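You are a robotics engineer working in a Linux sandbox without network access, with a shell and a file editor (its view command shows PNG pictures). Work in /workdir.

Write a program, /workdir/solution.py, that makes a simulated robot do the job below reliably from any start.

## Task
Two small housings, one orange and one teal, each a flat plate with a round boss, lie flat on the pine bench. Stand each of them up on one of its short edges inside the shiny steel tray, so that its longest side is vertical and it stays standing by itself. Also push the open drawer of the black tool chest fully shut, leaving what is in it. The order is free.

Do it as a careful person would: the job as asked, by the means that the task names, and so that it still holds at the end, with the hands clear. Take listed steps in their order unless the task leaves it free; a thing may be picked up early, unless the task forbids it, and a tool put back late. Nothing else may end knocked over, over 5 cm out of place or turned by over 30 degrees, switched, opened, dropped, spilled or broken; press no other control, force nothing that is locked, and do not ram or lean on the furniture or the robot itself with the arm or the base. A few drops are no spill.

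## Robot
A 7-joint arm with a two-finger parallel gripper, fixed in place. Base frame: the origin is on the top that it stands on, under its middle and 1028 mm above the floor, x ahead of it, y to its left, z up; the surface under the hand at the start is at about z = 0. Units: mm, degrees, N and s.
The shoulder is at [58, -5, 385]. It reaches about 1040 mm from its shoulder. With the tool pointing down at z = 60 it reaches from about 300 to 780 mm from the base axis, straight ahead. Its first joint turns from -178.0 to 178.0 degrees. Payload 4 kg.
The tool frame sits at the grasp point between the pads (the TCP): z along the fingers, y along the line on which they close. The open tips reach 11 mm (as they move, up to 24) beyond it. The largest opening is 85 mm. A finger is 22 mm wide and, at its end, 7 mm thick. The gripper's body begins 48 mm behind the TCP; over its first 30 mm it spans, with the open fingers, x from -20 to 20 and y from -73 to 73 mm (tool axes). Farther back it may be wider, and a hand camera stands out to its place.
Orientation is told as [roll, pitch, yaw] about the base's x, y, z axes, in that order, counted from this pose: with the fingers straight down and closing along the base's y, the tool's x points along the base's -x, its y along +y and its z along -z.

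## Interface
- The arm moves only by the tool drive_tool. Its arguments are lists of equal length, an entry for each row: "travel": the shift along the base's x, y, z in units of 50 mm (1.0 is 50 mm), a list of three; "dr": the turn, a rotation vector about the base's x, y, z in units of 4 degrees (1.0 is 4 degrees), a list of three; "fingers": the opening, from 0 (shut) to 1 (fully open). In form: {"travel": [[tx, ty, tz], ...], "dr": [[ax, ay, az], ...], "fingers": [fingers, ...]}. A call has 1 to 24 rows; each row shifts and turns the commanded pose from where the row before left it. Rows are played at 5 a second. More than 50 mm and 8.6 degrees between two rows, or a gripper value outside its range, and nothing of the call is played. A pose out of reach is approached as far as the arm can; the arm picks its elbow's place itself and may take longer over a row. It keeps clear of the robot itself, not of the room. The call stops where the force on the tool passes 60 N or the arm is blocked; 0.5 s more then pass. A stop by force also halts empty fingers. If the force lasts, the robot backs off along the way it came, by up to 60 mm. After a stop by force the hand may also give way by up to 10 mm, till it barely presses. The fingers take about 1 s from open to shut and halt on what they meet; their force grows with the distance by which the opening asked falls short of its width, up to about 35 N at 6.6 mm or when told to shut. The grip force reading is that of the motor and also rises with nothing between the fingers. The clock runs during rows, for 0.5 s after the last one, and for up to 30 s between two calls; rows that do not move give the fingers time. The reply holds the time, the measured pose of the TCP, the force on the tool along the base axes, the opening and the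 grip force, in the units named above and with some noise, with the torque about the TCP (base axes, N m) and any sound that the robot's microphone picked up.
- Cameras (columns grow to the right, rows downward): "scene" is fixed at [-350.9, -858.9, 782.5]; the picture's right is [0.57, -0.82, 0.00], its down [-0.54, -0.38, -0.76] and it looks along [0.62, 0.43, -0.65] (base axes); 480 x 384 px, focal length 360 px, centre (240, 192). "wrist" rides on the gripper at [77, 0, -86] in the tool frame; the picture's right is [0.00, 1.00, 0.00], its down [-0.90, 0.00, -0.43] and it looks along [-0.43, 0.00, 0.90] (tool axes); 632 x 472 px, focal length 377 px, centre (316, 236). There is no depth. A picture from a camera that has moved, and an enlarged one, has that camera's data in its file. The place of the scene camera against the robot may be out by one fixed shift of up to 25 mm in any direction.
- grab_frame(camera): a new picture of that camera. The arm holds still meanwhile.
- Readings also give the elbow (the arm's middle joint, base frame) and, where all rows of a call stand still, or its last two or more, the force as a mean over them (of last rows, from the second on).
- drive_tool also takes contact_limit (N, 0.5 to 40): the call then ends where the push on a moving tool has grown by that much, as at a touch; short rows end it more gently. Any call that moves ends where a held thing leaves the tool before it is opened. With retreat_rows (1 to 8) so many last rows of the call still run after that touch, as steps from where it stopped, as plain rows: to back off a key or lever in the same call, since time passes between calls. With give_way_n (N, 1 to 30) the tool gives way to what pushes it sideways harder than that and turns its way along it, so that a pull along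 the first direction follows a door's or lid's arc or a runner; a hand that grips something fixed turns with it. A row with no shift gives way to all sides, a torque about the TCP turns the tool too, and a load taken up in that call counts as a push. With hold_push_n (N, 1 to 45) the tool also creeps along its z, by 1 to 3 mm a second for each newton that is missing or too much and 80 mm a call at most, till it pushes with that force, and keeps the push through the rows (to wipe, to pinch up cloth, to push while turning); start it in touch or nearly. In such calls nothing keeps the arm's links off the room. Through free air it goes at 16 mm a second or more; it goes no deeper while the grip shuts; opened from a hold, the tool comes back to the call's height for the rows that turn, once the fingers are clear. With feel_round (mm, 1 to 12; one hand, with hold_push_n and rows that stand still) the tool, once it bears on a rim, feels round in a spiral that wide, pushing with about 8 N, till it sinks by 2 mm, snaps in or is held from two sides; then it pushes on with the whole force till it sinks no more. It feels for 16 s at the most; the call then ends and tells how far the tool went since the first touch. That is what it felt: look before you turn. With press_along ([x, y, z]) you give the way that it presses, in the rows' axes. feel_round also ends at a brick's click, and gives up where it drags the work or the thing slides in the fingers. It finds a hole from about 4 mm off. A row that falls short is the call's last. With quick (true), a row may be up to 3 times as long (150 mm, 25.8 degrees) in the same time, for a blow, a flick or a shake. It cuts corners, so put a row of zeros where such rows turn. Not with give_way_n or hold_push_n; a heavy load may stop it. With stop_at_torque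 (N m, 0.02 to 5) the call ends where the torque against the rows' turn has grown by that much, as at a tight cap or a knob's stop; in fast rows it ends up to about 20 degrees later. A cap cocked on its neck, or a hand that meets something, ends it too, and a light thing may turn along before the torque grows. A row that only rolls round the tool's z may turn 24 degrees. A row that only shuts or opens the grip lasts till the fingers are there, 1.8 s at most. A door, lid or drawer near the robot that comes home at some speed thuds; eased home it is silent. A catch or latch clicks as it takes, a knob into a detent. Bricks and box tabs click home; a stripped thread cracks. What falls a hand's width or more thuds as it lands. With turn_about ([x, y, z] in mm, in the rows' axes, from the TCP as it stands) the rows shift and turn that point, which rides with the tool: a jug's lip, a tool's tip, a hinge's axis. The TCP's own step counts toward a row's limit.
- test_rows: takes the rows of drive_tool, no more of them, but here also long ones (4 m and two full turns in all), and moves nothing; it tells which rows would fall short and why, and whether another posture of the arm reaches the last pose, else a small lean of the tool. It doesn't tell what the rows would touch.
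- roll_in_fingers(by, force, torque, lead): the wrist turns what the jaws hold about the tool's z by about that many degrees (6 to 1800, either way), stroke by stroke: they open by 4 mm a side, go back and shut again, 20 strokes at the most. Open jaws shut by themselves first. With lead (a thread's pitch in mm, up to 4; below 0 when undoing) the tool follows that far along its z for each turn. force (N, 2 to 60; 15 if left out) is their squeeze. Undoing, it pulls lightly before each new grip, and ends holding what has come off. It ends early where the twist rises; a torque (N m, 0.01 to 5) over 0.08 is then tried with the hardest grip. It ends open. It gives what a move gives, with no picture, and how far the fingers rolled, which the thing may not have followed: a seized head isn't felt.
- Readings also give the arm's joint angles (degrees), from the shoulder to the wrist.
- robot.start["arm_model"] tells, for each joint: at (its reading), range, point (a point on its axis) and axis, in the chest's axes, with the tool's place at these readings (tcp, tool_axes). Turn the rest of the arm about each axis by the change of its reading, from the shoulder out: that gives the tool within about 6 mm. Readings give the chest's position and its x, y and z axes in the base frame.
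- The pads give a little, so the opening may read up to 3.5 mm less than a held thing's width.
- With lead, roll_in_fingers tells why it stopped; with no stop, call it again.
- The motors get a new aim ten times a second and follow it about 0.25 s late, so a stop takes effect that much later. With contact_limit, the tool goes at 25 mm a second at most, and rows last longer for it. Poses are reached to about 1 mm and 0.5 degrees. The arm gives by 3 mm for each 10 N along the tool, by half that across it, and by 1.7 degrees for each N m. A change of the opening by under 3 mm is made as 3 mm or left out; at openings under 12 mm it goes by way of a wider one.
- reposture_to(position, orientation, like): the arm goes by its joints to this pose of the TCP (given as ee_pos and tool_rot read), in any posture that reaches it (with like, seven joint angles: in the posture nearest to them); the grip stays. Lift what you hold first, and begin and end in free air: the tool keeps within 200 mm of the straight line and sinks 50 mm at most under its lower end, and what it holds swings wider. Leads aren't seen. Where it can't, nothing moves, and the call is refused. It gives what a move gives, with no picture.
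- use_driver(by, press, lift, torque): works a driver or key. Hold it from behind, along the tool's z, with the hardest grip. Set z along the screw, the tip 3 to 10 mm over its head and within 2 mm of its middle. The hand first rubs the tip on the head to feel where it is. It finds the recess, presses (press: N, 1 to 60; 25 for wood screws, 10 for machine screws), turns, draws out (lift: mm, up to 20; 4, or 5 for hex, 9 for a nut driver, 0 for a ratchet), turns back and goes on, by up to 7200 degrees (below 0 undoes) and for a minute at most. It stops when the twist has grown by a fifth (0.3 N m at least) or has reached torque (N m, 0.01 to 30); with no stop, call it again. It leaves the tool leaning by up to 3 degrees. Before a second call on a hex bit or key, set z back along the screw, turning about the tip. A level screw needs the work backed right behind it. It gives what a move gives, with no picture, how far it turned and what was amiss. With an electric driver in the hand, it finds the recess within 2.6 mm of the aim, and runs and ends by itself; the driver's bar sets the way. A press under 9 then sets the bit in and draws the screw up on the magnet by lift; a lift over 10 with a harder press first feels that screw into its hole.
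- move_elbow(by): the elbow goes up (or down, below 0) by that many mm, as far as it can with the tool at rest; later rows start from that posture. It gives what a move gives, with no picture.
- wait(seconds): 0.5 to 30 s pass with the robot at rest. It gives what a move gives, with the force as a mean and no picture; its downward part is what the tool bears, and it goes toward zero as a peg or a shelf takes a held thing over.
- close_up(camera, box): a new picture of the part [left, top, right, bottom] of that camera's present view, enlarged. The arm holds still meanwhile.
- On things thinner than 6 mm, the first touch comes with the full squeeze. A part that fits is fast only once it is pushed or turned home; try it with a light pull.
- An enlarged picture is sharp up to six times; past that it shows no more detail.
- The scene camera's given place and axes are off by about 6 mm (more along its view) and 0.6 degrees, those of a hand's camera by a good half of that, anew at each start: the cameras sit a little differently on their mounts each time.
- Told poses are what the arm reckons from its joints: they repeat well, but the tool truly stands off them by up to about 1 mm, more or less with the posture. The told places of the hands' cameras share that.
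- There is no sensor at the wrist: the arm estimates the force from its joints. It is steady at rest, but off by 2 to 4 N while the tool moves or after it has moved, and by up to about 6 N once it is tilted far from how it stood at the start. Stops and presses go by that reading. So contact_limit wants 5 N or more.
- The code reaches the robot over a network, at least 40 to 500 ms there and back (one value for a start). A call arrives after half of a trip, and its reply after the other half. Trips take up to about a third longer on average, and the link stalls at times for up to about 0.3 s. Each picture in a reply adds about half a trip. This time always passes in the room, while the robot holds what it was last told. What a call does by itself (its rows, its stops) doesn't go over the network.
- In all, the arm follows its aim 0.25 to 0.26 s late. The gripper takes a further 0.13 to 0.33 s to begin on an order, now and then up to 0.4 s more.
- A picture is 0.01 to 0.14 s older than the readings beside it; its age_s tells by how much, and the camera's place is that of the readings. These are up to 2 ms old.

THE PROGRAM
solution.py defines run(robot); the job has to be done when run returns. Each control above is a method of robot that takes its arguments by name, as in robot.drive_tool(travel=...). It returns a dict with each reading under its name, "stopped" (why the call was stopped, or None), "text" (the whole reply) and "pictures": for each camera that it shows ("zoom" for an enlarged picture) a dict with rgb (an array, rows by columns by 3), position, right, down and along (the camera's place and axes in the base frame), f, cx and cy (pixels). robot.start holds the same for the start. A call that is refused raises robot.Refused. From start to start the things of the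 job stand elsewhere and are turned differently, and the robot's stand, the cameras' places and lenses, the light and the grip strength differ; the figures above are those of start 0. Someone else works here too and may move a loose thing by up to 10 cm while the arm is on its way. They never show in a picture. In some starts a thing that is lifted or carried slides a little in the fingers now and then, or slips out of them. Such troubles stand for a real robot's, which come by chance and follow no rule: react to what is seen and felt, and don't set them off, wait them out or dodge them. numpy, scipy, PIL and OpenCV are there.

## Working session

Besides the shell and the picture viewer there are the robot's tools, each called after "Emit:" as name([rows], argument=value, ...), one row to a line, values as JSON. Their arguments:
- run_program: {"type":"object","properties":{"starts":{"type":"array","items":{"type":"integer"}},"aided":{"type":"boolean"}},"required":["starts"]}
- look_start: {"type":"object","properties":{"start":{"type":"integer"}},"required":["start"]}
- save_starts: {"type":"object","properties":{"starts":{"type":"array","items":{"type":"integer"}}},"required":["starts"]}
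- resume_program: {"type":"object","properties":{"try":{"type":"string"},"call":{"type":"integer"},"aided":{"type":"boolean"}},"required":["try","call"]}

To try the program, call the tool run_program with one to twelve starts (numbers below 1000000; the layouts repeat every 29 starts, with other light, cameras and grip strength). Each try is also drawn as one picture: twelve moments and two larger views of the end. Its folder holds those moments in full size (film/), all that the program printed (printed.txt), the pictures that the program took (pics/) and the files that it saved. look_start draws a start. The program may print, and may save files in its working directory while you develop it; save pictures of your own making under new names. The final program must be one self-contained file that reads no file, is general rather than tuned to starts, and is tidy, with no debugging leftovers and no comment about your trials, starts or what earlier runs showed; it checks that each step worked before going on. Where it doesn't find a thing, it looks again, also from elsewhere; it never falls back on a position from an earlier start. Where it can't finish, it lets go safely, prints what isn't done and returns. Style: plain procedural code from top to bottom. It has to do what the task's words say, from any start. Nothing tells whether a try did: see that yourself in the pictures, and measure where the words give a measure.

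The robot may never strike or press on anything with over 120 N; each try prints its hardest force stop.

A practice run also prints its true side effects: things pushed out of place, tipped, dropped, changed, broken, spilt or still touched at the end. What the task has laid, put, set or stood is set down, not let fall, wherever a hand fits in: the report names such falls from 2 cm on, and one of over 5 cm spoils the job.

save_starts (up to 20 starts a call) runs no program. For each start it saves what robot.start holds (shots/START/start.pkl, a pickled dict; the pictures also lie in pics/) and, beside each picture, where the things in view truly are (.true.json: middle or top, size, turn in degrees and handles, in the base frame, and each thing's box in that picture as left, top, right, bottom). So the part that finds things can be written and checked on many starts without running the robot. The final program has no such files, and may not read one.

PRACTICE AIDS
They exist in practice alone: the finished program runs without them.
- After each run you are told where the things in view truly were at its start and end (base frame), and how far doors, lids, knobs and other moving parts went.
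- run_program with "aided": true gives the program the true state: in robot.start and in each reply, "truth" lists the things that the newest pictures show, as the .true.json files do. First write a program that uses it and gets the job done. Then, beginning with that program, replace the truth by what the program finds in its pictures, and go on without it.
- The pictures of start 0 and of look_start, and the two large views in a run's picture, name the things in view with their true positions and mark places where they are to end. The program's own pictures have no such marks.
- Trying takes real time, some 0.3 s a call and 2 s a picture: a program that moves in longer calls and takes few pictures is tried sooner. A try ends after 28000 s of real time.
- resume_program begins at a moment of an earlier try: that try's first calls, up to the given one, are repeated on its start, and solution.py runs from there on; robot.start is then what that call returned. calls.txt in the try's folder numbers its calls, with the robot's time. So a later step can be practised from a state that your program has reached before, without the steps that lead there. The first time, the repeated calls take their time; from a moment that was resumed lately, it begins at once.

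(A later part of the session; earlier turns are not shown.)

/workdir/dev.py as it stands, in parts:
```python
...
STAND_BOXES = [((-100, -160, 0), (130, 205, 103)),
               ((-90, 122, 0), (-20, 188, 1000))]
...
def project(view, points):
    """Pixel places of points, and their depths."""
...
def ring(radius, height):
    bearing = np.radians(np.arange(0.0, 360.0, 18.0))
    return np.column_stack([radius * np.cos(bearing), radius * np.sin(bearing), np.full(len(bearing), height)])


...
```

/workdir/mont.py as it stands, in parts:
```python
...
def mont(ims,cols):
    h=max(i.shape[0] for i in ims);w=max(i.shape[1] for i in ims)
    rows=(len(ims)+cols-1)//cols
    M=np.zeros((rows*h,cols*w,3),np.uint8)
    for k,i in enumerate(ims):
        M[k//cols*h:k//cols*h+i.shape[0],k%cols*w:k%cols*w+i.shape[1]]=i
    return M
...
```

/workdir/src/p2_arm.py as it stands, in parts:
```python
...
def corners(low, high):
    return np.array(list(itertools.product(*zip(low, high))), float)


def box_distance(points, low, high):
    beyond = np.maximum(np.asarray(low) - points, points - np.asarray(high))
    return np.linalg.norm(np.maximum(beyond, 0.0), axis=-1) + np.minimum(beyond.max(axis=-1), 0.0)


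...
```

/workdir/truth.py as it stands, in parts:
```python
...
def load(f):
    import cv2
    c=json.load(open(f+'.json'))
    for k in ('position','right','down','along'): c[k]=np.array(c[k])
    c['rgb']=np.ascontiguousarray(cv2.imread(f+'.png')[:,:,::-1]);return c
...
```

Emit:
run_program(starts=[4060,4061,4062,4063,4064,4065,4066,4067,4068,4069])

```text
start 4060: the program ran to its end; ended at 250 s after 109 calls; force stops 0; side effects: none; picture: runs/018_start4060/film.png
truly, at the start (base frame, mm): orange printed housing middle [455.0, -132.0, 10.0], turned 174.0 degrees; screw tray top [270.0, -410.0, 4.0], turned 180.0 degrees; teal printed housing middle [82.0, -259.0, 10.0], turned 90.0 degrees; tool chest tape drawer middle [284.0, -880.0, 38.0], slid to 120.0 (shut 0.0, open 242.0); blue tape roll middle [569.0, -178.0, 390.0], turned -93.0 degrees; tape measure middle [450.0, -250.0, 33.0], turned -150.0 degrees; screw tray middle [270.0, -410.0, 20.0], turned 180.0 degrees; teal tape roll middle [568.0, -97.0, 390.0], turned -88.0 degrees; rubber mallet middle [610.0, -190.0, 626.0], turned 179.0 degrees; spanner middle [610.0, -114.0, 491.0], turned 168.0 degrees; red tape roll middle [241.0, -610.0, 30.0], turned -88.0 degrees; green tape roll middle [569.0, -17.0, 390.0], turned -94.0 degrees; orange tape roll middle [234.0, -689.0, 30.0], turned -91.0 degrees
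truly, at the end (base frame, mm): orange printed housing middle [313.0, -425.0, 29.0], turned -93.0 degrees; screw tray top [270.0, -410.0, 4.0], turned -180.0 degrees; teal printed housing middle [234.0, -411.0, 29.0], turned 84.0 degrees; tool chest tape drawer middle [404.0, -880.0, 38.0], slid to -0.0 (shut 0.0, open 242.0); screw tray middle [270.0, -410.0, 20.0], turned -180.0 degrees; tape measure middle [450.0, -250.0, 33.0], turned -150.0 degrees
truly, parts that move: tool chest tape drawer slides from 0 (shut) to 242 (open) mm: 120 at the start, -0 to 120 on the way, -0 at the end; tool chest wrench drawer slides from 0 (shut) to 242 (open) mm: 0 at the start, 0 to 0 on the way, 0 at the end; tool chest bit drawer slides from 0 (shut) to 242 (open) mm: 0 at the start, 0 to 0 on the way, 0 at the end; tool chest socket drawer slides from 0 (shut) to 242 (open) mm: 0 at the start, 0 to 0 on the way, 0 at the end; tool chest driver drawer slides from 0 (shut) to 242 (open) mm: 0 at the start, 0 to 0 on the way, 0 at the end
Done: drawer shut, both housings stand in the tray.

start 4061: the program ran to its end; ended at 200 s after 88 calls; force stops 0; side effects: none; picture: runs/018_start4061/film.png
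truly, at the start (base frame, mm): orange printed housing middle [308.0, -8.0, 10.0], turned -10.0 degrees; screw tray top [552.0, -99.0, 4.0], turned -135.0 degrees; teal printed housing middle [314.0, 102.0, 10.0], turned -74.0 degrees; tool chest tape drawer middle [893.0, -422.0, 38.0], slid to 120.0 (shut 0.0, open 242.0)
truly, at the end (base frame, mm): orange printed housing middle [583.0, -70.0, 29.0], turned -95.0 degrees; screw tray top [552.0, -99.0, 4.0], turned -135.0 degrees; teal printed housing middle [524.0, -130.0, 29.0], turned 22.0 degrees; tool chest tape drawer middle [978.0, -337.0, 38.0], slid to -0.0 (shut 0.0, open 242.0); screw tray middle [552.0, -99.0, 20.0], turned -135.0 degrees; tape measure middle [565.0, 142.0, 33.0], turned -105.0 degrees; blue tape roll middle [598.0, 277.0, 390.0], turned -48.0 degrees
truly, parts that move: tool chest tape drawer slides from 0 (shut) to 242 (open) mm: 120 at the start, -0 to 120 on the way, -0 at the end; tool chest bit drawer slides from 0 (shut) to 242 (open) mm: 0 at the start, 0 to 0 on the way, 0 at the end; tool chest wrench drawer slides from 0 (shut) to 242 (open) mm: 0 at the start, 0 to 0 on the way, 0 at the end; tool chest driver drawer slides from 0 (shut) to 242 (open) mm: 0 at the start, 0 to 0 on the way, 0 at the end; tool chest socket drawer slides from 0 (shut) to 242 (open) mm: 0 at the start, 0 to 0 on the way, 0 at the end
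Done: drawer shut, both housings stand in the tray.

start 4062: the program ran to its end; ended at 268 s after 118 calls; force stops 0; side effects: none; picture: runs/018_start4062/film.png
truly, at the start (base frame, mm): orange printed housing middle [78.0, 260.0, 10.0], turned 140.0 degrees; screw tray top [410.0, 43.0, 4.0], turned -135.0 degrees; teal printed housing middle [529.0, 144.0, 10.0], turned -171.0 degrees; tool chest tape drawer middle [752.0, -280.0, 38.0], slid to 120.0 (shut 0.0, open 242.0); blue tape roll middle [457.0, 418.0, 390.0], turned -48.0 degrees; tape measure middle [424.0, 283.0, 33.0], turned -105.0 degrees; screw tray middle [410.0, 43.0, 20.0], turned -135.0 degrees; rubber mallet middle [495.0, 438.0, 626.0], turned -136.0 degrees; teal tape roll middle [399.0, 475.0, 390.0], turned -43.0 degrees; forty grit flap disc middle [645.0, -66.0, 26.0], turned -44.0 degrees; red tape roll middle [531.0, -119.0, 30.0], turned -43.0 degrees; spanner middle [441.0, 492.0, 491.0], turned -147.0 degrees; orange tape roll middle [582.0, -180.0, 30.0], turned -46.0 degrees; green tape roll middle [344.0, 532.0, 390.0], turned -49.0 degrees
truly, at the end (base frame, mm): orange printed housing middle [428.0, 87.0, 29.0], turned 150.0 degrees; screw tray top [410.0, 43.0, 4.0], turned -135.0 degrees; teal printed housing middle [380.0, 16.0, 29.0], turned 109.0 degrees; tool chest tape drawer middle [837.0, -195.0, 38.0], slid to 0.0 (shut 0.0, open 242.0); screw tray middle [410.0, 43.0, 20.0], turned -135.0 degrees; tape measure middle [424.0, 283.0, 33.0], turned -105.0 degrees; blue tape roll middle [457.0, 418.0, 390.0], turned -48.0 degrees; pliers middle [212.0, 435.0, 8.0], turned -125.0 degrees
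truly, parts that move: tool chest tape drawer slides from 0 (shut) to 242 (open) mm: 120 at the start, -0 to 120 on the way, 0 at the end; tool chest socket drawer slides from 0 (shut) to 242 (open) mm: 0 at the start, 0 to 0 on the way, 0 at the end; tool chest wrench drawer slides from 0 (shut) to 242 (open) mm: 0 at the start, 0 to 0 on the way, 0 at the end; tool chest driver drawer slides from 0 (shut) to 242 (open) mm: 0 at the start, 0 to 0 on the way, 0 at the end; tool chest bit drawer slides from 0 (shut) to 242 (open) mm: 0 at the start, 0 to 0 on the way, 0 at the end; tool chest lid turns from 0 (shut) to 80 (open) degrees: -0 at the start, -0 to -0 on the way, -0 at the end
Done: drawer shut, both housings stand in the tray.

start 4063: the program ran to its end; ended at 210 s after 88 calls; force stops 0; side effects: none; picture: runs/018_start4063/film.png
truly, at the start (base frame, mm): orange printed housing middle [236.0, -157.0, 10.0], turned 171.0 degrees; screw tray top [270.0, -410.0, 4.0], turned 180.0 degrees; teal printed housing middle [146.0, -271.0, 10.0], turned 40.0 degrees; tool chest tape drawer middle [284.0, -880.0, 38.0], slid to 120.0 (shut 0.0, open 242.0); screw tray middle [270.0, -410.0, 20.0], turned 180.0 degrees; red tape roll middle [241.0, -610.0, 30.0], turned -88.0 degrees; orange tape roll middle [234.0, -689.0, 30.0], turned -91.0 degrees; forty grit flap disc middle [359.0, -653.0, 26.0], turned -89.0 degrees
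truly, at the end (base frame, mm): orange printed housing middle [312.0, -392.0, 29.0], turned -61.0 degrees; screw tray top [270.0, -410.0, 4.0], turned -180.0 degrees; teal printed housing middle [226.0, -409.0, 29.0], turned -109.0 degrees; tool chest tape drawer middle [404.0, -880.0, 38.0], slid to -0.0 (shut 0.0, open 242.0); screw tray middle [270.0, -410.0, 20.0], turned -180.0 degrees; tape measure middle [450.0, -250.0, 33.0], turned -150.0 degrees
truly, parts that move: tool chest tape drawer slides from 0 (shut) to 242 (open) mm: 120 at the start, 0 to 120 on the way, -0 at the end; tool chest wrench drawer slides from 0 (shut) to 242 (open) mm: 0 at the start, 0 to 0 on the way, 0 at the end; tool chest bit drawer slides from 0 (shut) to 242 (open) mm: 0 at the start, 0 to 0 on the way, 0 at the end; tool chest socket drawer slides from 0 (shut) to 242 (open) mm: 0 at the start, 0 to 0 on the way, 0 at the end; tool chest driver drawer slides from 0 (shut) to 242 (open) mm: 0 at the start, 0 to 0 on the way, 0 at the end
Done: drawer shut, both housings stand in the tray.

start 4064: the program ran to its end; ended at 298 s after 112 calls; force stops 0; side effects: none; picture: runs/018_start4064/film.png
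truly, at the start (base frame, mm): orange printed housing middle [400.0, -124.0, 10.0], turned -52.0 degrees; screw tray top [552.0, -99.0, 4.0], turned -135.0 degrees; teal printed housing middle [277.0, 83.0, 10.0], turned -61.0 degrees; tool chest tape drawer middle [894.0, -422.0, 38.0], slid to 120.0 (shut 0.0, open 242.0)
truly, at the end (base frame, mm): orange printed housing middle [580.0, -73.0, 29.0], turned 60.0 degrees; screw tray top [552.0, -99.0, 4.0], turned -135.0 degrees; teal printed housing middle [522.0, -130.0, 29.0], turned -142.0 degrees; tool chest tape drawer middle [978.0, -337.0, 38.0], slid to 0.0 (shut 0.0, open 242.0); screw tray middle [552.0, -99.0, 20.0], turned -135.0 degrees; tape measure middle [565.0, 142.0, 33.0], turned -105.0 degrees; blue tape roll middle [598.0, 277.0, 390.0], turned -48.0 degrees
truly, parts that move: tool chest tape drawer slides from 0 (shut) to 242 (open) mm: 120 at the start, -0 to 120 on the way, 0 at the end; tool chest bit drawer slides from 0 (shut) to 242 (open) mm: 0 at the start, 0 to 0 on the way, 0 at the end; tool chest wrench drawer slides from 0 (shut) to 242 (open) mm: 0 at the start, 0 to 0 on the way, 0 at the end; tool chest driver drawer slides from 0 (shut) to 242 (open) mm: 0 at the start, 0 to 0 on the way, 0 at the end; tool chest socket drawer slides from 0 (shut) to 242 (open) mm: 0 at the start, 0 to 0 on the way, 0 at the end
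Done: drawer shut, both housings stand in the tray.

start 4065: the program ran to its end; ended at 429 s after 181 calls; force stops 0; side effects: none; picture: runs/018_start4065/film.png
truly, at the start (base frame, mm): orange printed housing middle [388.0, -28.0, 10.0], turned -123.0 degrees; screw tray top [516.0, -64.0, 4.0], turned -135.0 degrees; teal printed housing middle [436.0, 152.0, 10.0], turned 28.0 degrees; tool chest tape drawer middle [858.0, -386.0, 38.0], slid to 120.0 (shut 0.0, open 242.0); red tape roll middle [637.0, -226.0, 30.0], turned -43.0 degrees; orange tape roll middle [688.0, -286.0, 30.0], turned -46.0 degrees; screw tray middle [516.0, -64.0, 20.0], turned -135.0 degrees; forty grit flap disc middle [751.0, -173.0, 26.0], turned -44.0 degrees; yellow tape roll middle [744.0, -337.0, 30.0], turned -46.0 degrees
truly, at the end (base frame, mm): orange printed housing middle [546.0, -39.0, 29.0], turned -115.0 degrees; screw tray top [516.0, -64.0, 4.0], turned -135.0 degrees; teal printed housing middle [481.0, -99.0, 29.0], turned -179.0 degrees; tool chest tape drawer middle [943.0, -302.0, 38.0], slid to -0.0 (shut 0.0, open 242.0); screw tray middle [516.0, -64.0, 20.0], turned -135.0 degrees; tape measure middle [530.0, 177.0, 33.0], turned -105.0 degrees; blue tape roll middle [563.0, 312.0, 390.0], turned -48.0 degrees
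truly, parts that move: tool chest tape drawer slides from 0 (shut) to 242 (open) mm: 120 at the start, -0 to 120 on the way, -0 at the end; tool chest wrench drawer slides from 0 (shut) to 242 (open) mm: 0 at the start, 0 to 0 on the way, 0 at the end; tool chest bit drawer slides from 0 (shut) to 242 (open) mm: 0 at the start, 0 to 0 on the way, 0 at the end; tool chest socket drawer slides from 0 (shut) to 242 (open) mm: 0 at the start, 0 to 0 on the way, 0 at the end; tool chest driver drawer slides from 0 (shut) to 242 (open) mm: 0 at the start, 0 to 0 on the way, 0 at the end
The teal housing has slipped out of the fingers.
The teal housing has slipped out of the fingers.
The teal housing has slipped out of the fingers.
The teal housing has slipped out of the fingers.
Done: drawer shut, both housings stand in the tray.

start 4066: the program ran to its end; ended at 267 s after 114 calls; force stops 0; side effects: none; picture: runs/018_start4066/film.png
truly, at the start (base frame, mm): orange printed housing middle [348.0, 222.0, 10.0], turned -173.0 degrees; screw tray top [481.0, -28.0, 4.0], turned -135.0 degrees; teal printed housing middle [367.0, 13.0, 10.0], turned -80.0 degrees; tool chest tape drawer middle [823.0, -351.0, 38.0], slid to 120.0 (shut 0.0, open 242.0); screw tray middle [481.0, -28.0, 20.0], turned -135.0 degrees; tape measure middle [495.0, 212.0, 33.0], turned -105.0 degrees; red tape roll middle [602.0, -190.0, 30.0], turned -43.0 degrees; orange tape roll middle [653.0, -251.0, 30.0], turned -46.0 degrees; yellow tape roll middle [708.0, -302.0, 30.0], turned -46.0 degrees
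truly, at the end (base frame, mm): orange printed housing middle [499.0, 15.0, 29.0], turned -19.0 degrees; screw tray top [481.0, -28.0, 4.0], turned -135.0 degrees; teal printed housing middle [451.0, -59.0, 29.0], turned -69.0 degrees; tool chest tape drawer middle [908.0, -266.0, 38.0], slid to 0.0 (shut 0.0, open 242.0); screw tray middle [481.0, -28.0, 20.0], turned -135.0 degrees; tape measure middle [495.0, 212.0, 33.0], turned -105.0 degrees
truly, parts that move: tool chest tape drawer slides from 0 (shut) to 242 (open) mm: 120 at the start, -0 to 120 on the way, 0 at the end; tool chest wrench drawer slides from 0 (shut) to 242 (open) mm: 0 at the start, 0 to 0 on the way, 0 at the end; tool chest bit drawer slides from 0 (shut) to 242 (open) mm: 0 at the start, 0 to 0 on the way, 0 at the end; tool chest socket drawer slides from 0 (shut) to 242 (open) mm: 0 at the start, 0 to 0 on the way, 0 at the end; tool chest driver drawer slides from 0 (shut) to 242 (open) mm: 0 at the start, 0 to 0 on the way, 0 at the end; tool chest lid turns from 0 (shut) to 80 (open) degrees: -0 at the start, -0 to -0 on the way, -0 at the end
Done: drawer shut, both housings stand in the tray.

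start 4067: the program ran to its end; ended at 250 s after 114 calls; force stops 0; side effects: none; picture: runs/018_start4067/film.png
truly, at the start (base frame, mm): orange printed housing middle [292.0, 568.0, 10.0], turned -46.0 degrees; screw tray top [360.0, 320.0, 4.0], turned -90.0 degrees; teal printed housing middle [68.0, 267.0, 10.0], turned -101.0 degrees; tool chest tape drawer middle [830.0, 333.0, 38.0], slid to 120.0 (shut 0.0, open 242.0); tape measure middle [200.0, 500.0, 33.0], turned -60.0 degrees; screw tray middle [360.0, 320.0, 20.0], turned -90.0 degrees; pliers middle [-57.0, 458.0, 8.0], turned -80.0 degrees
truly, at the end (base frame, mm): orange printed housing middle [359.0, 363.0, 29.0], turned -94.0 degrees; screw tray top [360.0, 320.0, 4.0], turned -90.0 degrees; teal printed housing middle [359.0, 281.0, 29.0], turned -77.0 degrees; tool chest tape drawer middle [830.0, 453.0, 38.0], slid to 0.0 (shut 0.0, open 242.0); screw tray middle [360.0, 320.0, 20.0], turned -90.0 degrees; tape measure middle [200.0, 500.0, 33.0], turned -60.0 degrees; pliers middle [-57.0, 458.0, 8.0], turned -80.0 degrees
truly, parts that move: tool chest tape drawer slides from 0 (shut) to 242 (open) mm: 120 at the start, -0 to 120 on the way, 0 at the end; tool chest wrench drawer slides from 0 (shut) to 242 (open) mm: 0 at the start, 0 to 0 on the way, 0 at the end; tool chest bit drawer slides from 0 (shut) to 242 (open) mm: 0 at the start, 0 to 0 on the way, 0 at the end; tool chest socket drawer slides from 0 (shut) to 242 (open) mm: 0 at the start, 0 to 0 on the way, 0 at the end; tool chest driver drawer slides from 0 (shut) to 242 (open) mm: 0 at the start, 0 to 0 on the way, 0 at the end; tool chest lid turns from 0 (shut) to 80 (open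) degrees: -0 at the start, -0 to -0 on the way, -0 at the end
Done: drawer shut, both housings stand in the tray.

start 4068: the program ran to its end; ended at 246 s after 109 calls; force stops 0; side effects: none; picture: runs/018_start4068/film.png
truly, at the start (base frame, mm): orange printed housing middle [245.0, 180.0, 10.0], turned 30.0 degrees; screw tray top [445.0, 7.0, 4.0], turned -135.0 degrees; teal printed housing middle [597.0, 114.0, 10.0], turned -151.0 degrees; tool chest tape drawer middle [787.0, -316.0, 38.0], slid to 120.0 (shut 0.0, open 242.0); red tape roll middle [567.0, -155.0, 30.0], turned -43.0 degrees; screw tray middle [445.0, 7.0, 20.0], turned -135.0 degrees; forty grit flap disc middle [681.0, -102.0, 26.0], turned -44.0 degrees; orange tape roll middle [617.0, -215.0, 30.0], turned -46.0 degrees; tool chest socket drawer middle [877.0, -226.0, 254.0], slid to 0.0 (shut 0.0, open 242.0); yellow tape roll middle [673.0, -266.0, 30.0], turned -46.0 degrees; tool chest wrench drawer middle [877.0, -226.0, 204.0], slid to 0.0 (shut 0.0, open 242.0); tool chest lid middle [913.0, -190.0, 362.0], turned to -0.0 degrees (shut 0.0, open 80.0); sixty grit flap disc middle [770.0, -200.0, 26.0], turned -45.0 degrees; tool chest bit drawer middle [877.0, -226.0, 154.0], slid to 0.0 (shut 0.0, open 242.0); tape measure middle [459.0, 248.0, 33.0], turned -105.0 degrees; blue tape roll middle [492.0, 383.0, 390.0], turned -48.0 degrees
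truly, at the end (base frame, mm): orange printed housing middle [461.0, 50.0, 29.0], turned 164.0 degrees; screw tray top [445.0, 7.0, 4.0], turned -135.0 degrees; teal printed housing middle [434.0, -24.0, 29.0], turned 86.0 degrees; tool chest tape drawer middle [872.0, -231.0, 38.0], slid to 0.0 (shut 0.0, open 242.0); screw tray middle [445.0, 7.0, 20.0], turned -135.0 degrees; tape measure middle [459.0, 248.0, 33.0], turned -105.0 degrees; teal tape roll middle [435.0, 440.0, 390.0], turned -43.0 degrees
truly, parts that move: tool chest tape drawer slides from 0 (shut) to 242 (open) mm: 120 at the start, -0 to 120 on the way, 0 at the end; tool chest socket drawer slides from 0 (shut) to 242 (open) mm: 0 at the start, 0 to 0 on the way, 0 at the end; tool chest wrench drawer slides from 0 (shut) to 242 (open) mm: 0 at the start, 0 to 0 on the way, 0 at the end; tool chest lid turns from 0 (shut) to 80 (open) degrees: -0 at the start, -0 to -0 on the way, -0 at the end; tool chest bit drawer slides from 0 (shut) to 242 (open) mm: 0 at the start, 0 to 0 on the way, 0 at the end; tool chest driver drawer slides from 0 (shut) to 242 (open) mm: 0 at the start, 0 to 0 on the way, 0 at the end
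Done: drawer shut, both housings stand in the tray.

start 4069: the program ran to its end; ended at 1063 s after 494 calls; force stops 0; side effects: none; picture: runs/018_start4069/film.png
truly, at the start (base frame, mm): orange printed housing middle [295.0, 231.0, 10.0], turned -22.0 degrees; screw tray top [445.0, 7.0, 4.0], turned -135.0 degrees; teal printed housing middle [265.0, 128.0, 10.0], turned 10.0 degrees; tool chest tape drawer middle [787.0, -316.0, 38.0], slid to 120.0 (shut 0.0, open 242.0); nine millimeter hex socket middle [699.0, -132.0, 262.0], turned -46.0 degrees; red tape roll middle [567.0, -155.0, 30.0], turned -43.0 degrees; orange tape roll middle [617.0, -216.0, 30.0], turned -46.0 degrees; forty grit flap disc middle [681.0, -102.0, 26.0], turned -44.0 degrees; yellow tape roll middle [673.0, -267.0, 30.0], turned -46.0 degrees; screw tray middle [445.0, 7.0, 20.0], turned -135.0 degrees; tool chest socket drawer middle [877.0, -226.0, 254.0], slid to 0.0 (shut 0.0, open 242.0); tool chest wrench drawer middle [877.0, -226.0, 204.0], slid to 0.0 (shut 0.0, open 242.0); tool chest lid middle [913.0, -190.0, 362.0], turned to -0.0 degrees (shut 0.0, open 80.0); sixty grit flap disc middle [770.0, -200.0, 26.0], turned -45.0 degrees; green tape roll middle [722.0, -327.0, 30.0], turned -45.0 degrees; tool chest bit drawer middle [877.0, -226.0, 154.0], slid to 0.0 (shut 0.0, open 242.0)
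truly, at the end (base frame, mm): orange printed housing middle [110.0, 189.0, 10.0], turned -133.0 degrees; screw tray top [445.0, 7.0, 4.0], turned -135.0 degrees; teal printed housing middle [479.0, 40.0, 29.0], turned -121.0 degrees; tool chest tape drawer middle [872.0, -231.0, 38.0], slid to -0.0 (shut 0.0, open 242.0); screw tray middle [445.0, 7.0, 20.0], turned -135.0 degrees; tape measure middle [459.0, 247.0, 33.0], turned -105.0 degrees; pliers middle [248.0, 400.0, 8.0], turned -125.0 degrees
truly, parts that move: tool chest tape drawer slides from 0 (shut) to 242 (open) mm: 120 at the start, -0 to 120 on the way, -0 at the end; tool chest socket drawer slides from 0 (shut) to 242 (open) mm: 0 at the start, 0 to 0 on the way, 0 at the end; tool chest wrench drawer slides from 0 (shut) to 242 (open) mm: 0 at the start, 0 to 0 on the way, 0 at the end; tool chest lid turns from 0 (shut) to 80 (open) degrees: -0 at the start, -0 to -0 on the way, -0 at the end; tool chest bit drawer slides from 0 (shut) to 242 (open) mm: 0 at the start, 0 to 0 on the way, 0 at the end; tool chest driver drawer slides from 0 (shut) to 242 (open) mm: 0 at the start, 0 to 0 on the way, 0 at the end
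s slipped out of the fingers.
The teal housing has slipped out of the fingers.
The teal housing has slid in the fingers.
The teal housing has slid in the fingers.
No grip fits the orange housing where it lies; drawing it toward more room.
No grip fits the orange housing where it lies; drawing it toward more room.
No grip fits the orange housing where it lies; drawing it toward more room.
No grip fits the orange housing where it lies; drawing it toward more room.
No grip fits the orange housing where it lies; drawing it toward more room.
No grip fits the orange housing where it lies; drawing it toward more room.
No grip fits the orange housing where it lies; drawing it toward more room.
No grip fits the orange housing where it lies; drawing it toward more room.
No grip fits the orange housing where it lies; drawing it toward more room.
No grip fits the orange housing where it lies; drawing it toward more room.
No grip fits the orange housing where it lies; drawing it toward more room.
No grip fits the orange housing where it lies; drawing it toward more room.
No grip fits the orange housing where it lies; drawing it toward more room.
No grip fits the orange housing where it lies; drawing it toward more room.
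No grip fits the orange housing where it lies; drawing it toward more room.
No grip fits the orange housing where it lies; drawing it toward more room.
No grip fits the orange housing where it lies; drawing it toward more room.
No grip fits the orange housing where it lies; drawing it toward more room.
No grip fits the orange housing where it lies; drawing it toward more room.
No grip fits the orange housing where it lies; drawing it toward more room.
No grip fits the orange housing where it lies; drawing it toward more room.
No grip fits the orange housing where it lies; drawing it toward more room.
No grip fits the orange housing where it lies; drawing it toward more room.
No grip fits the orange housing where it lies; drawing it toward more room.
No grip fits the orange housing where it lies; drawing it toward more room.
No grip fits the orange housing where it lies; drawing it toward more room.
No grip fits the orange housing where it lies; drawing it toward more room.
No grip fits the orange housing where it lies; drawing it toward more room.
No grip fits the orange housing where it lies; drawing it toward more room.
No grip fits the orange housing where it lies; drawing it toward more room.
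Not done: the orange housing does not stand in the tray.
```

```bash
cd /workdir; cmp solution.py v/solution_018.py && echo same; uniq -c runs/018_start4069/printed.txt; ls runs/018_start4069/pics | grep -c png; ls runs/018_start4069/film; grep -n "STAND_BOXES" src/*.py
```

```text
same
      1 The orange housing has slipped out of the fingers.
      1 The teal housing has slipped out of the fingers.
      2 The teal housing has slid in the fingers.
     30 No grip fits the orange housing where it lies; drawing it toward more room.
      1 Not done: the orange housing does not stand in the tray.
196
00_0s.png
01_46s.png
02_72s.png
03_120s.png
04_171s.png
05_246s.png
06_321s.png
07_454s.png
08_632s.png
09_822s.png
10_917s.png
11_1063s.png
src/p1_head.py:28:STAND_BOXES = [((-100, -160, 0), (130, 205, 103)),
src/p3_vision.py:141:    plan[box_distance(grid, *STAND_BOXES[0]) < 40.0] = 0.0
src/p3b_track.py:74:    heights[np.minimum(furniture_distance(grid), box_distance(grid, *STAND_BOXES[0])) < 14.0] = 0.0
src/p4_plan.py:40:    distances += [box_distance(points, low, high) - 3.0 for low, high in STAND_BOXES]
```

View /workdir/runs/018_start4069/film.png

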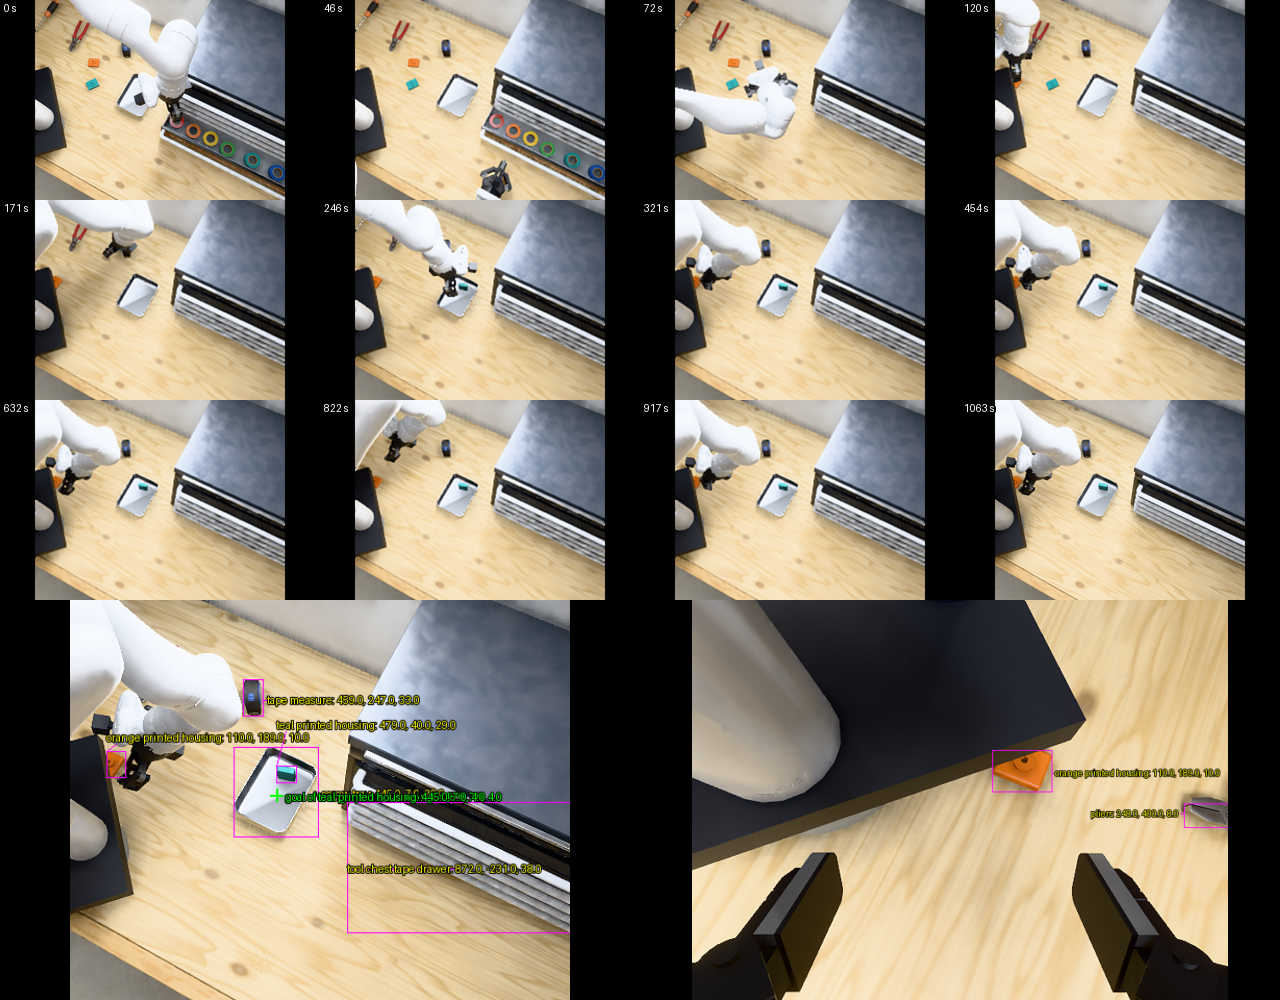

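```bash
cd /workdir && sed -n '28,50p' runs/018_start4069/calls.txt | tr '\n' ';'; echo; python3 - <<'EOF'
from replay import *
import json
d='runs/018_start4069'
F=sorted(glob.glob(d+'/pics/*_wrist.png'))
for k,f in enumerate(F[:26]):
    p=load(f[:-4]);print(k,f[-13:-10],np.round(p['position']).astype(int),np.round(p['along'],1),end=' | ')
print()
# all logged carries: nearest approach to the stand's plate
im=np.full((700,700,3),255,np.uint8);px=lambda p:(int(350-p[1]/2),int(450-p[0]/2))
cv2.rectangle(im,px(S.STAND_BOXES[0][0]),px(S.STAND_BOXES[0][1]),(200,120,120),-1)
near=[]
for f in sorted(glob.glob('runs/01[5-7]*/carries.pkl')):
    if '016_start3' in f: continue
    for p,tray,chest in pickle.load(open(f,'rb')):
        near.append(S.box_distance(p*[1,1,0]+[0,0,50],*S.STAND_BOXES[0]).min())
        cv2.polylines(im,[np.array([px(q) for q in p])],False,(0,0,200) if near[-1]<60 else (120,120,120),1,cv2.LINE_AA)
near=np.array(near);print(len(near),[(r,int((near<r).sum())) for r in (0,30,60,100)])
ims=[cv2.resize(im,(472,472))]
ims[0]=np.pad(ims[0],((0,0),(80,80),(0,0)))
ims+=[cv2.imread(F[k]) for k in (14,16,-1)]
cv2.imwrite('v/a.png',mont(ims,2))
EOF
```

```text
28 68.3 s drive_tool;29 68.5 s grab_frame;30 71.7 s reposture_to;31 74.3 s reposture_to;32 74.6 s grab_frame;33 76.3 s drive_tool;34 76.5 s grab_frame;35 83.2 s reposture_to;36 83.4 s grab_frame;37 86.3 s drive_tool;38 87.3 s drive_tool;39 90.0 s drive_tool;40 90.3 s grab_frame;41 93.2 s drive_tool;42 95.9 s drive_tool;43 98.2 s drive_tool;44 98.5 s grab_frame;45 104.2 s reposture_to;46 105.5 s drive_tool;47 109.1 s drive_tool;48 113.1 s reposture_to;49 113.4 s grab_frame;50 115.0 s drive_tool;
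0 000 [ 443 -156  418] [ 0.4 -0.  -0.9] | 1 005 [194 406 572] [ 0. -0. -1.] | 2 008 [411 248 572] [-0.  0. -1.] | 3 010 [492  -6 572] [ 0.  0. -1.] | 4 013 [ 410 -259  572] [ 0. -0. -1.] | 5 015 [ 195 -417  572] [-0.  0. -1.] | 6 019 [ 347 -329  372] [ 0.4  0.4 -0.8] | 7 022 [ 439 -421  372] [ 0.4  0.4 -0.8] | 8 036 [ 481 -370  373] [ 0.4  0.4 -0.8] | 9 038 [ 389 -278  372] [ 0.4  0.4 -0.8] | 10 042 [279 160 339] [ 0.  0. -1.] | 11 044 [363 260 339] [ 0. -0. -1.] | 12 047 [327 219 214] [-0.4  0.2 -0.9] | 13 052 [326 219 169] [-0.4  0.2 -0.9] | 14 057 [326 218 214] [-0.4  0.2 -0.9] | 15 064 [411 165 340] [-0. -0. -1.] | 16 066 [298 100 338] [ 0. -0. -1.] | 17 069 [142 125 339] [ 0.  0. -1.] | 18 071 [142 255 339] [ 0. -0. -1.] | 19 074 [332 155 339] [-0. -0. -1.] | 20 076 [248  55 339] [ 0. -0. -1.] | 21 080 [310 137 212] [-0.5 -0.1 -0.9] | 22 085 [310 137 166] [-0.5 -0.1 -0.9] | 23 090 [310 136 212] [-0.5 -0.1 -0.9] | 24 098 [408 176 339] [-0.  0. -1.] | 25 100 [296 111 339] [-0.  0. -1.] | 
164 [(0, 0), (30, 0), (60, 0), (100, 4)]
```

View /workdir/v/a.png

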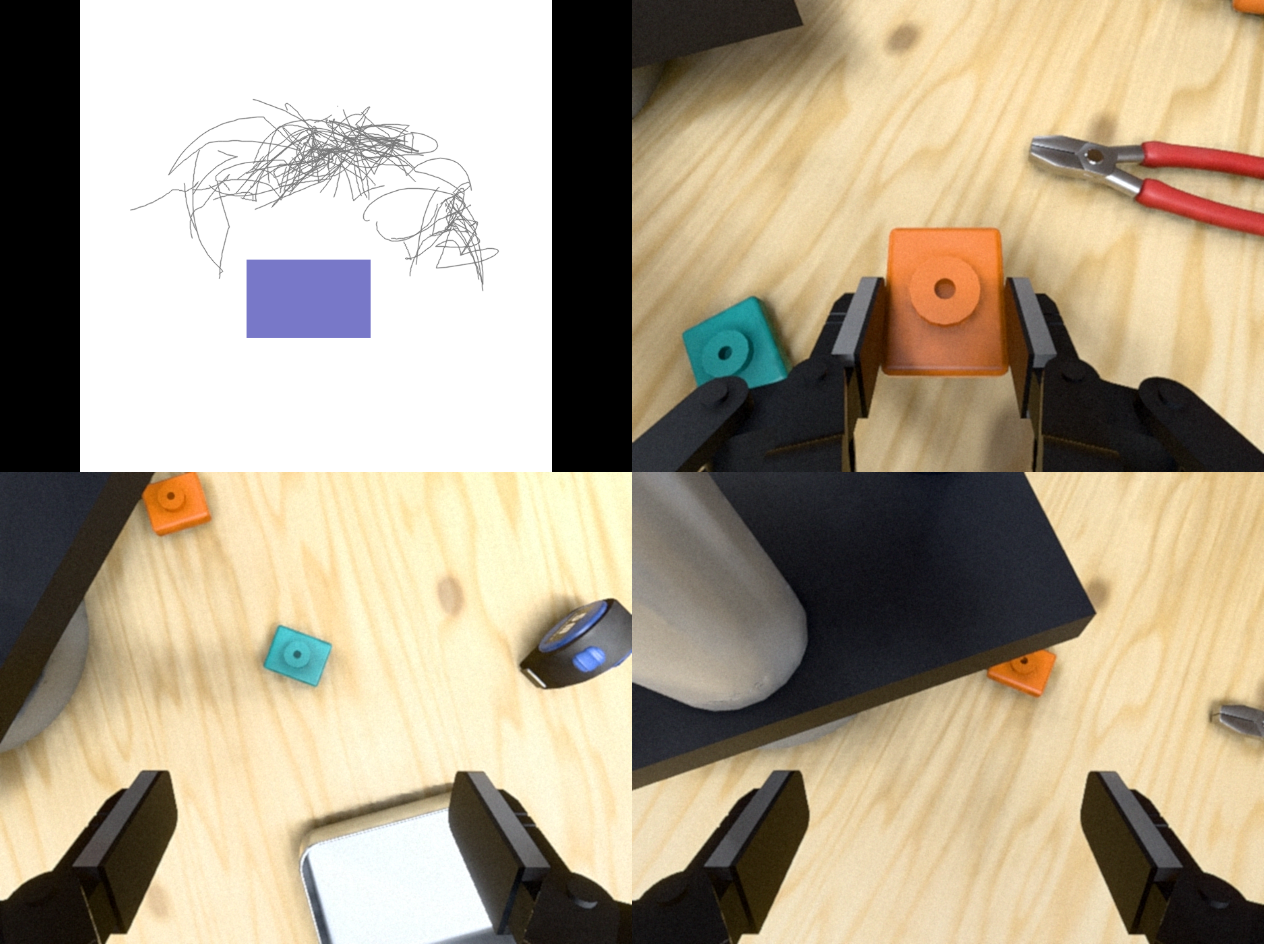

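```bash
cd /workdir && python3 - <<'EOF'
from replay import *
d='runs/018_start4069'
F=sorted(glob.glob(d+'/pics/*_wrist.png'))
def overlay(f,low,high,R,H):
    p=load(f[:-4]);im=np.ascontiguousarray(np.clip((p['rgb'][:,:,::-1]/255.)**.55*255,0,255).astype(np.uint8))
    c=S.corners(low,high)
    def line(a,b,col):
        pts=np.linspace(a,b,40);px,dep=S.project(p,pts)
        for q in px[dep>30]:
            if abs(q).max()<2000: cv2.circle(im,tuple(int(v) for v in q),1,col,-1)
    for i in range(8):
        for j in range(i):
            if (c[i]!=c[j]).sum()==1: line(c[i],c[j],(0,255,0))
    for h in (0,H):
        r=S.ring(R,h)
        for a,b in zip(r,np.roll(r,1,0)): line(a,b,(255,0,255))
    return im
ims=[overlay(F[k],(-100,-160,80),(125,200,100),125,30) for k in (16,17,20,-1)]
cv2.imwrite('v/a.png',mont(ims,2))
EOF
```

```text
(no output)
```

View /workdir/v/a.png

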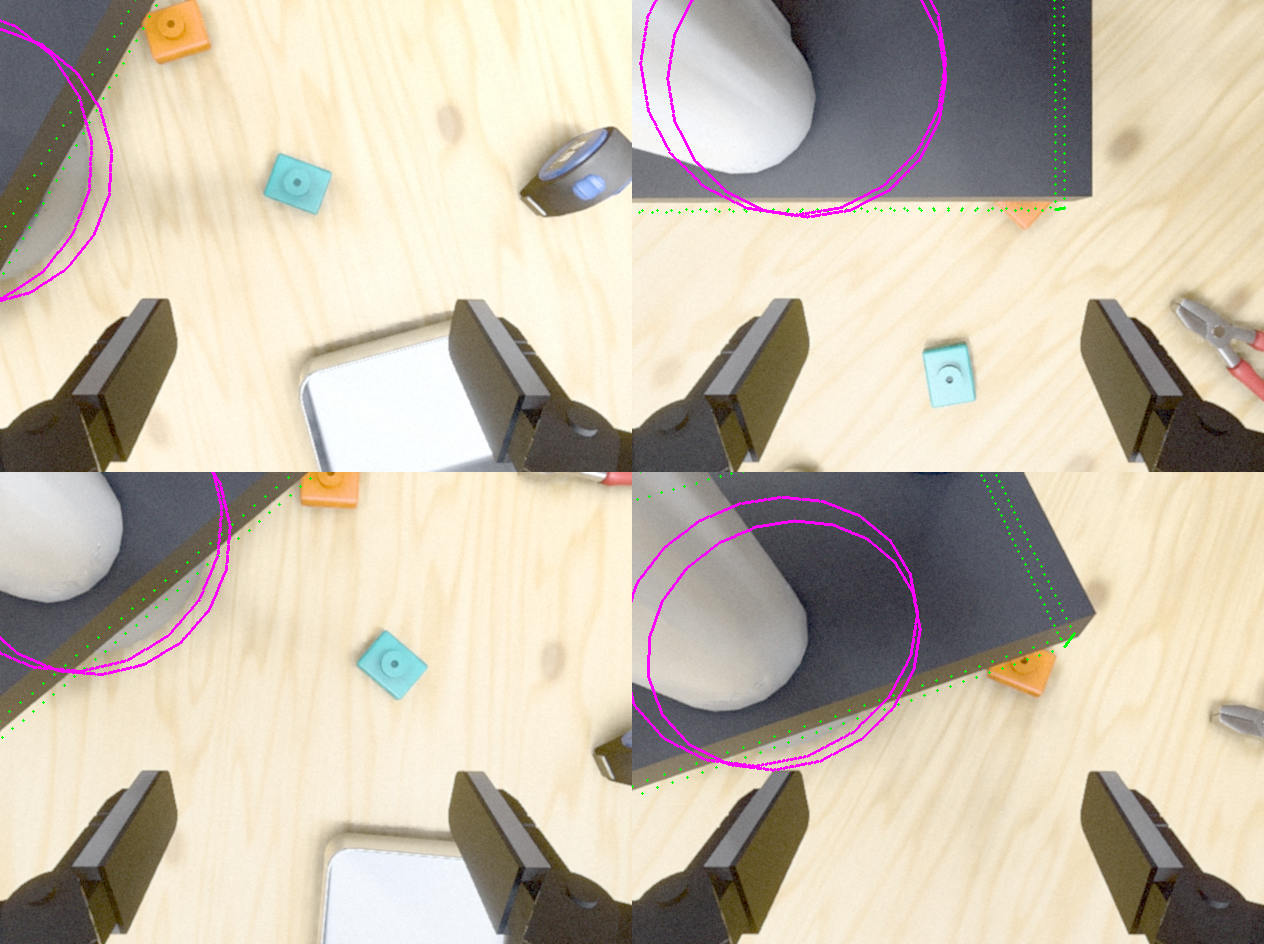

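```bash
cd /workdir && cat > t40.py <<'EOF'
from replay import *
F=sorted(glob.glob('runs/018_start4069/pics/*_wrist.png'))
def ray(k,px):
    p=load(F[k][:-4]);r=p['along']+(px[0]+.5-p['cx'])/p['f']*p['right']+(px[1]+.5-p['cy'])/p['f']*p['down'];return p['position'],r/np.linalg.norm(r)
def tri(rays):
    A=sum(np.eye(3)-np.outer(r,r) for o,r in rays);b=sum((np.eye(3)-np.outer(r,r))@o for o,r in rays);x=np.linalg.solve(A,b)
    return np.round(x),[round(np.linalg.norm(np.cross(x-o,r)),1) for o,r in rays]
print('top',tri([ray(17,(460,196)),ray(-1,(464,140))]))
print('bottom',tri([ray(14,(170,24)),ray(-1,(446,164))]))
def overlay(f,boxes,R,H,crop=False):
    p=load(f[:-4]);im=np.ascontiguousarray(np.clip((p['rgb'][:,:,::-1]/255.)**.55*255,0,255).astype(np.uint8));k=1;o=np.zeros(2)
    if crop:
        o=np.clip(S.project(p,np.array([0,30,90.]))[0].astype(int)-[79,59],0,[480-158,384-118]);k=4;im=cv2.resize(im[o[1]:o[1]+118,o[0]:o[0]+158],None,fx=4,fy=4,interpolation=cv2.INTER_CUBIC)
    def line(a,b,col):
        px,dep=S.project(p,np.linspace(a,b,30))
        for q in (px[dep>30]-o+.5)*k:
            if abs(q).max()<2000: cv2.circle(im,tuple(int(v) for v in q),1,col,-1)
    for low,high in boxes:
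        c=S.corners(low,high)
        for i in range(8):
            for j in range(i):
                if (c[i]!=c[j]).sum()==1: line(c[i],c[j],(0,255,0))
    for h in (0,H):
        r=S.ring(R,h)
        for a,b in zip(r,np.roll(r,1,0)): line(a,b,(255,0,255))
    return im
if __name__=='__main__':
    ims=[]
    for s in range(29):
        f=sorted(glob.glob(f'shots/{s}/pics/*scene.png'))[0];p=load(f[:-4]);px=S.project(p,np.array([0,30,90.]))[0]
        if 60<px[0]<420 and 50<px[1]<330: ims.append((np.linalg.norm(p['position']),s,f))
    ims.sort();print([(round(a),s) for a,s,f in ims])
    cv2.imwrite('v/a.png',mont([overlay(f,S.STAND_BOXES,115,30,True) for _,s,f in ims[:4]],2))
EOF
python3 t40.py
```

```text
top (array([119., 215., 108.]), [np.float64(0.4), np.float64(0.4)])
bottom (array([119., 214.,  75.]), [np.float64(0.2), np.float64(0.2)])
[(924, 2), (1074, 10), (1161, 8), (1214, 0), (1298, 17), (1307, 7), (1381, 4)]
```

View /workdir/v/a.png

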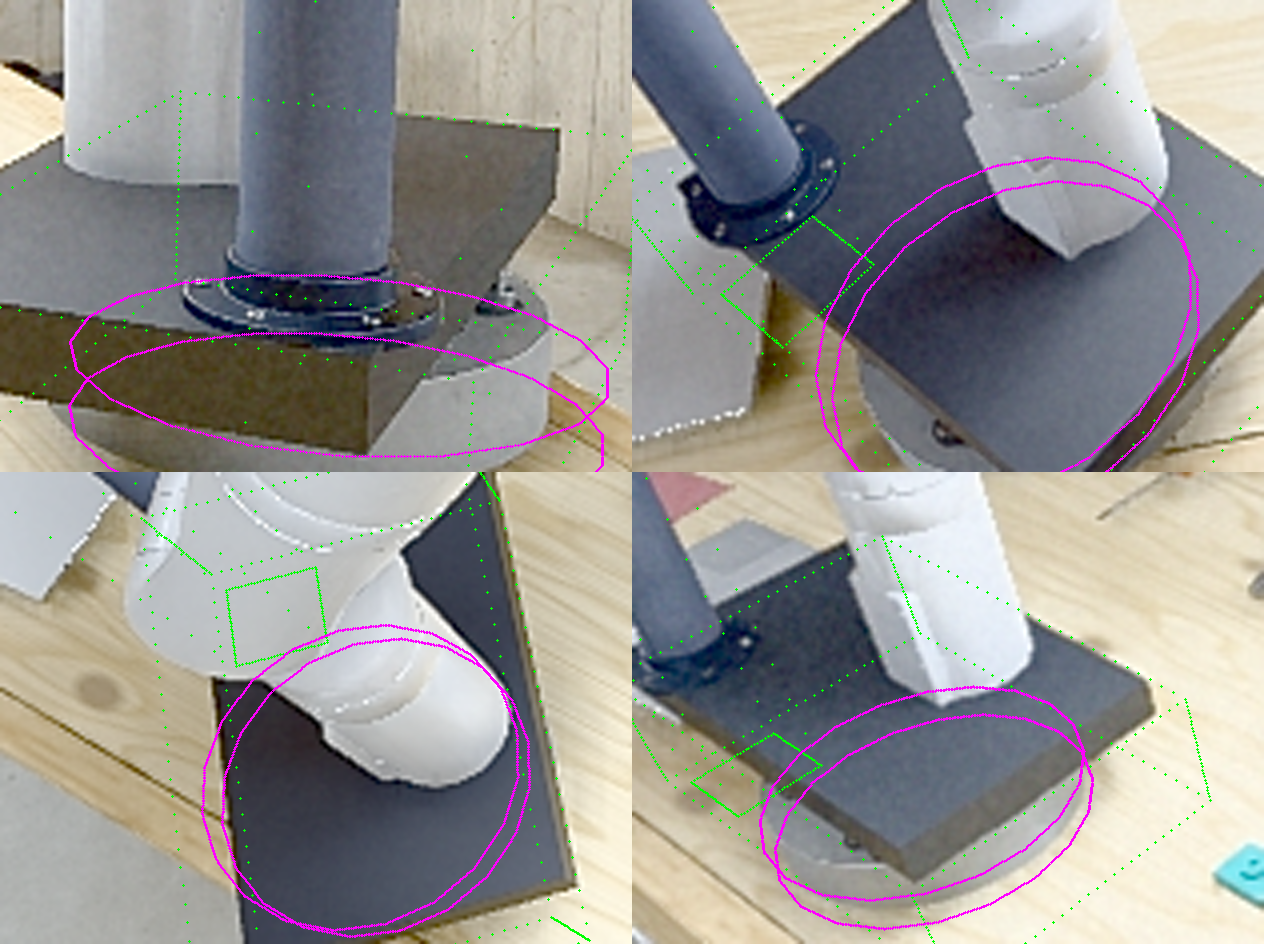

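```bash
cd /workdir && python3 - <<'EOF'
from t40 import *
ims=[]
for d,c in (('018_start4060',(119,-150,100)),('018_start4063',(119,-150,100)),('018_start4062',(119,215,100)),('018_start4067',(0,215,100))):
    best=None
    for f in sorted(glob.glob(f'runs/{d}/pics/*_wrist.png')):
        p=load(f[:-4]);px,dep=S.project(p,np.array(c,float))
        if dep>50:
            s=np.linalg.norm(px-[316,150])
            if best is None or s<best[0]: best=(s,f)
    ims.append(overlay(best[1],[((-90,-150,75),(119,215,108))],112,35))
cv2.imwrite('v/a.png',mont(ims,2))
EOF
```

```text
top (array([119., 215., 108.]), [np.float64(0.4), np.float64(0.4)])
bottom (array([119., 214.,  75.]), [np.float64(0.2), np.float64(0.2)])
```

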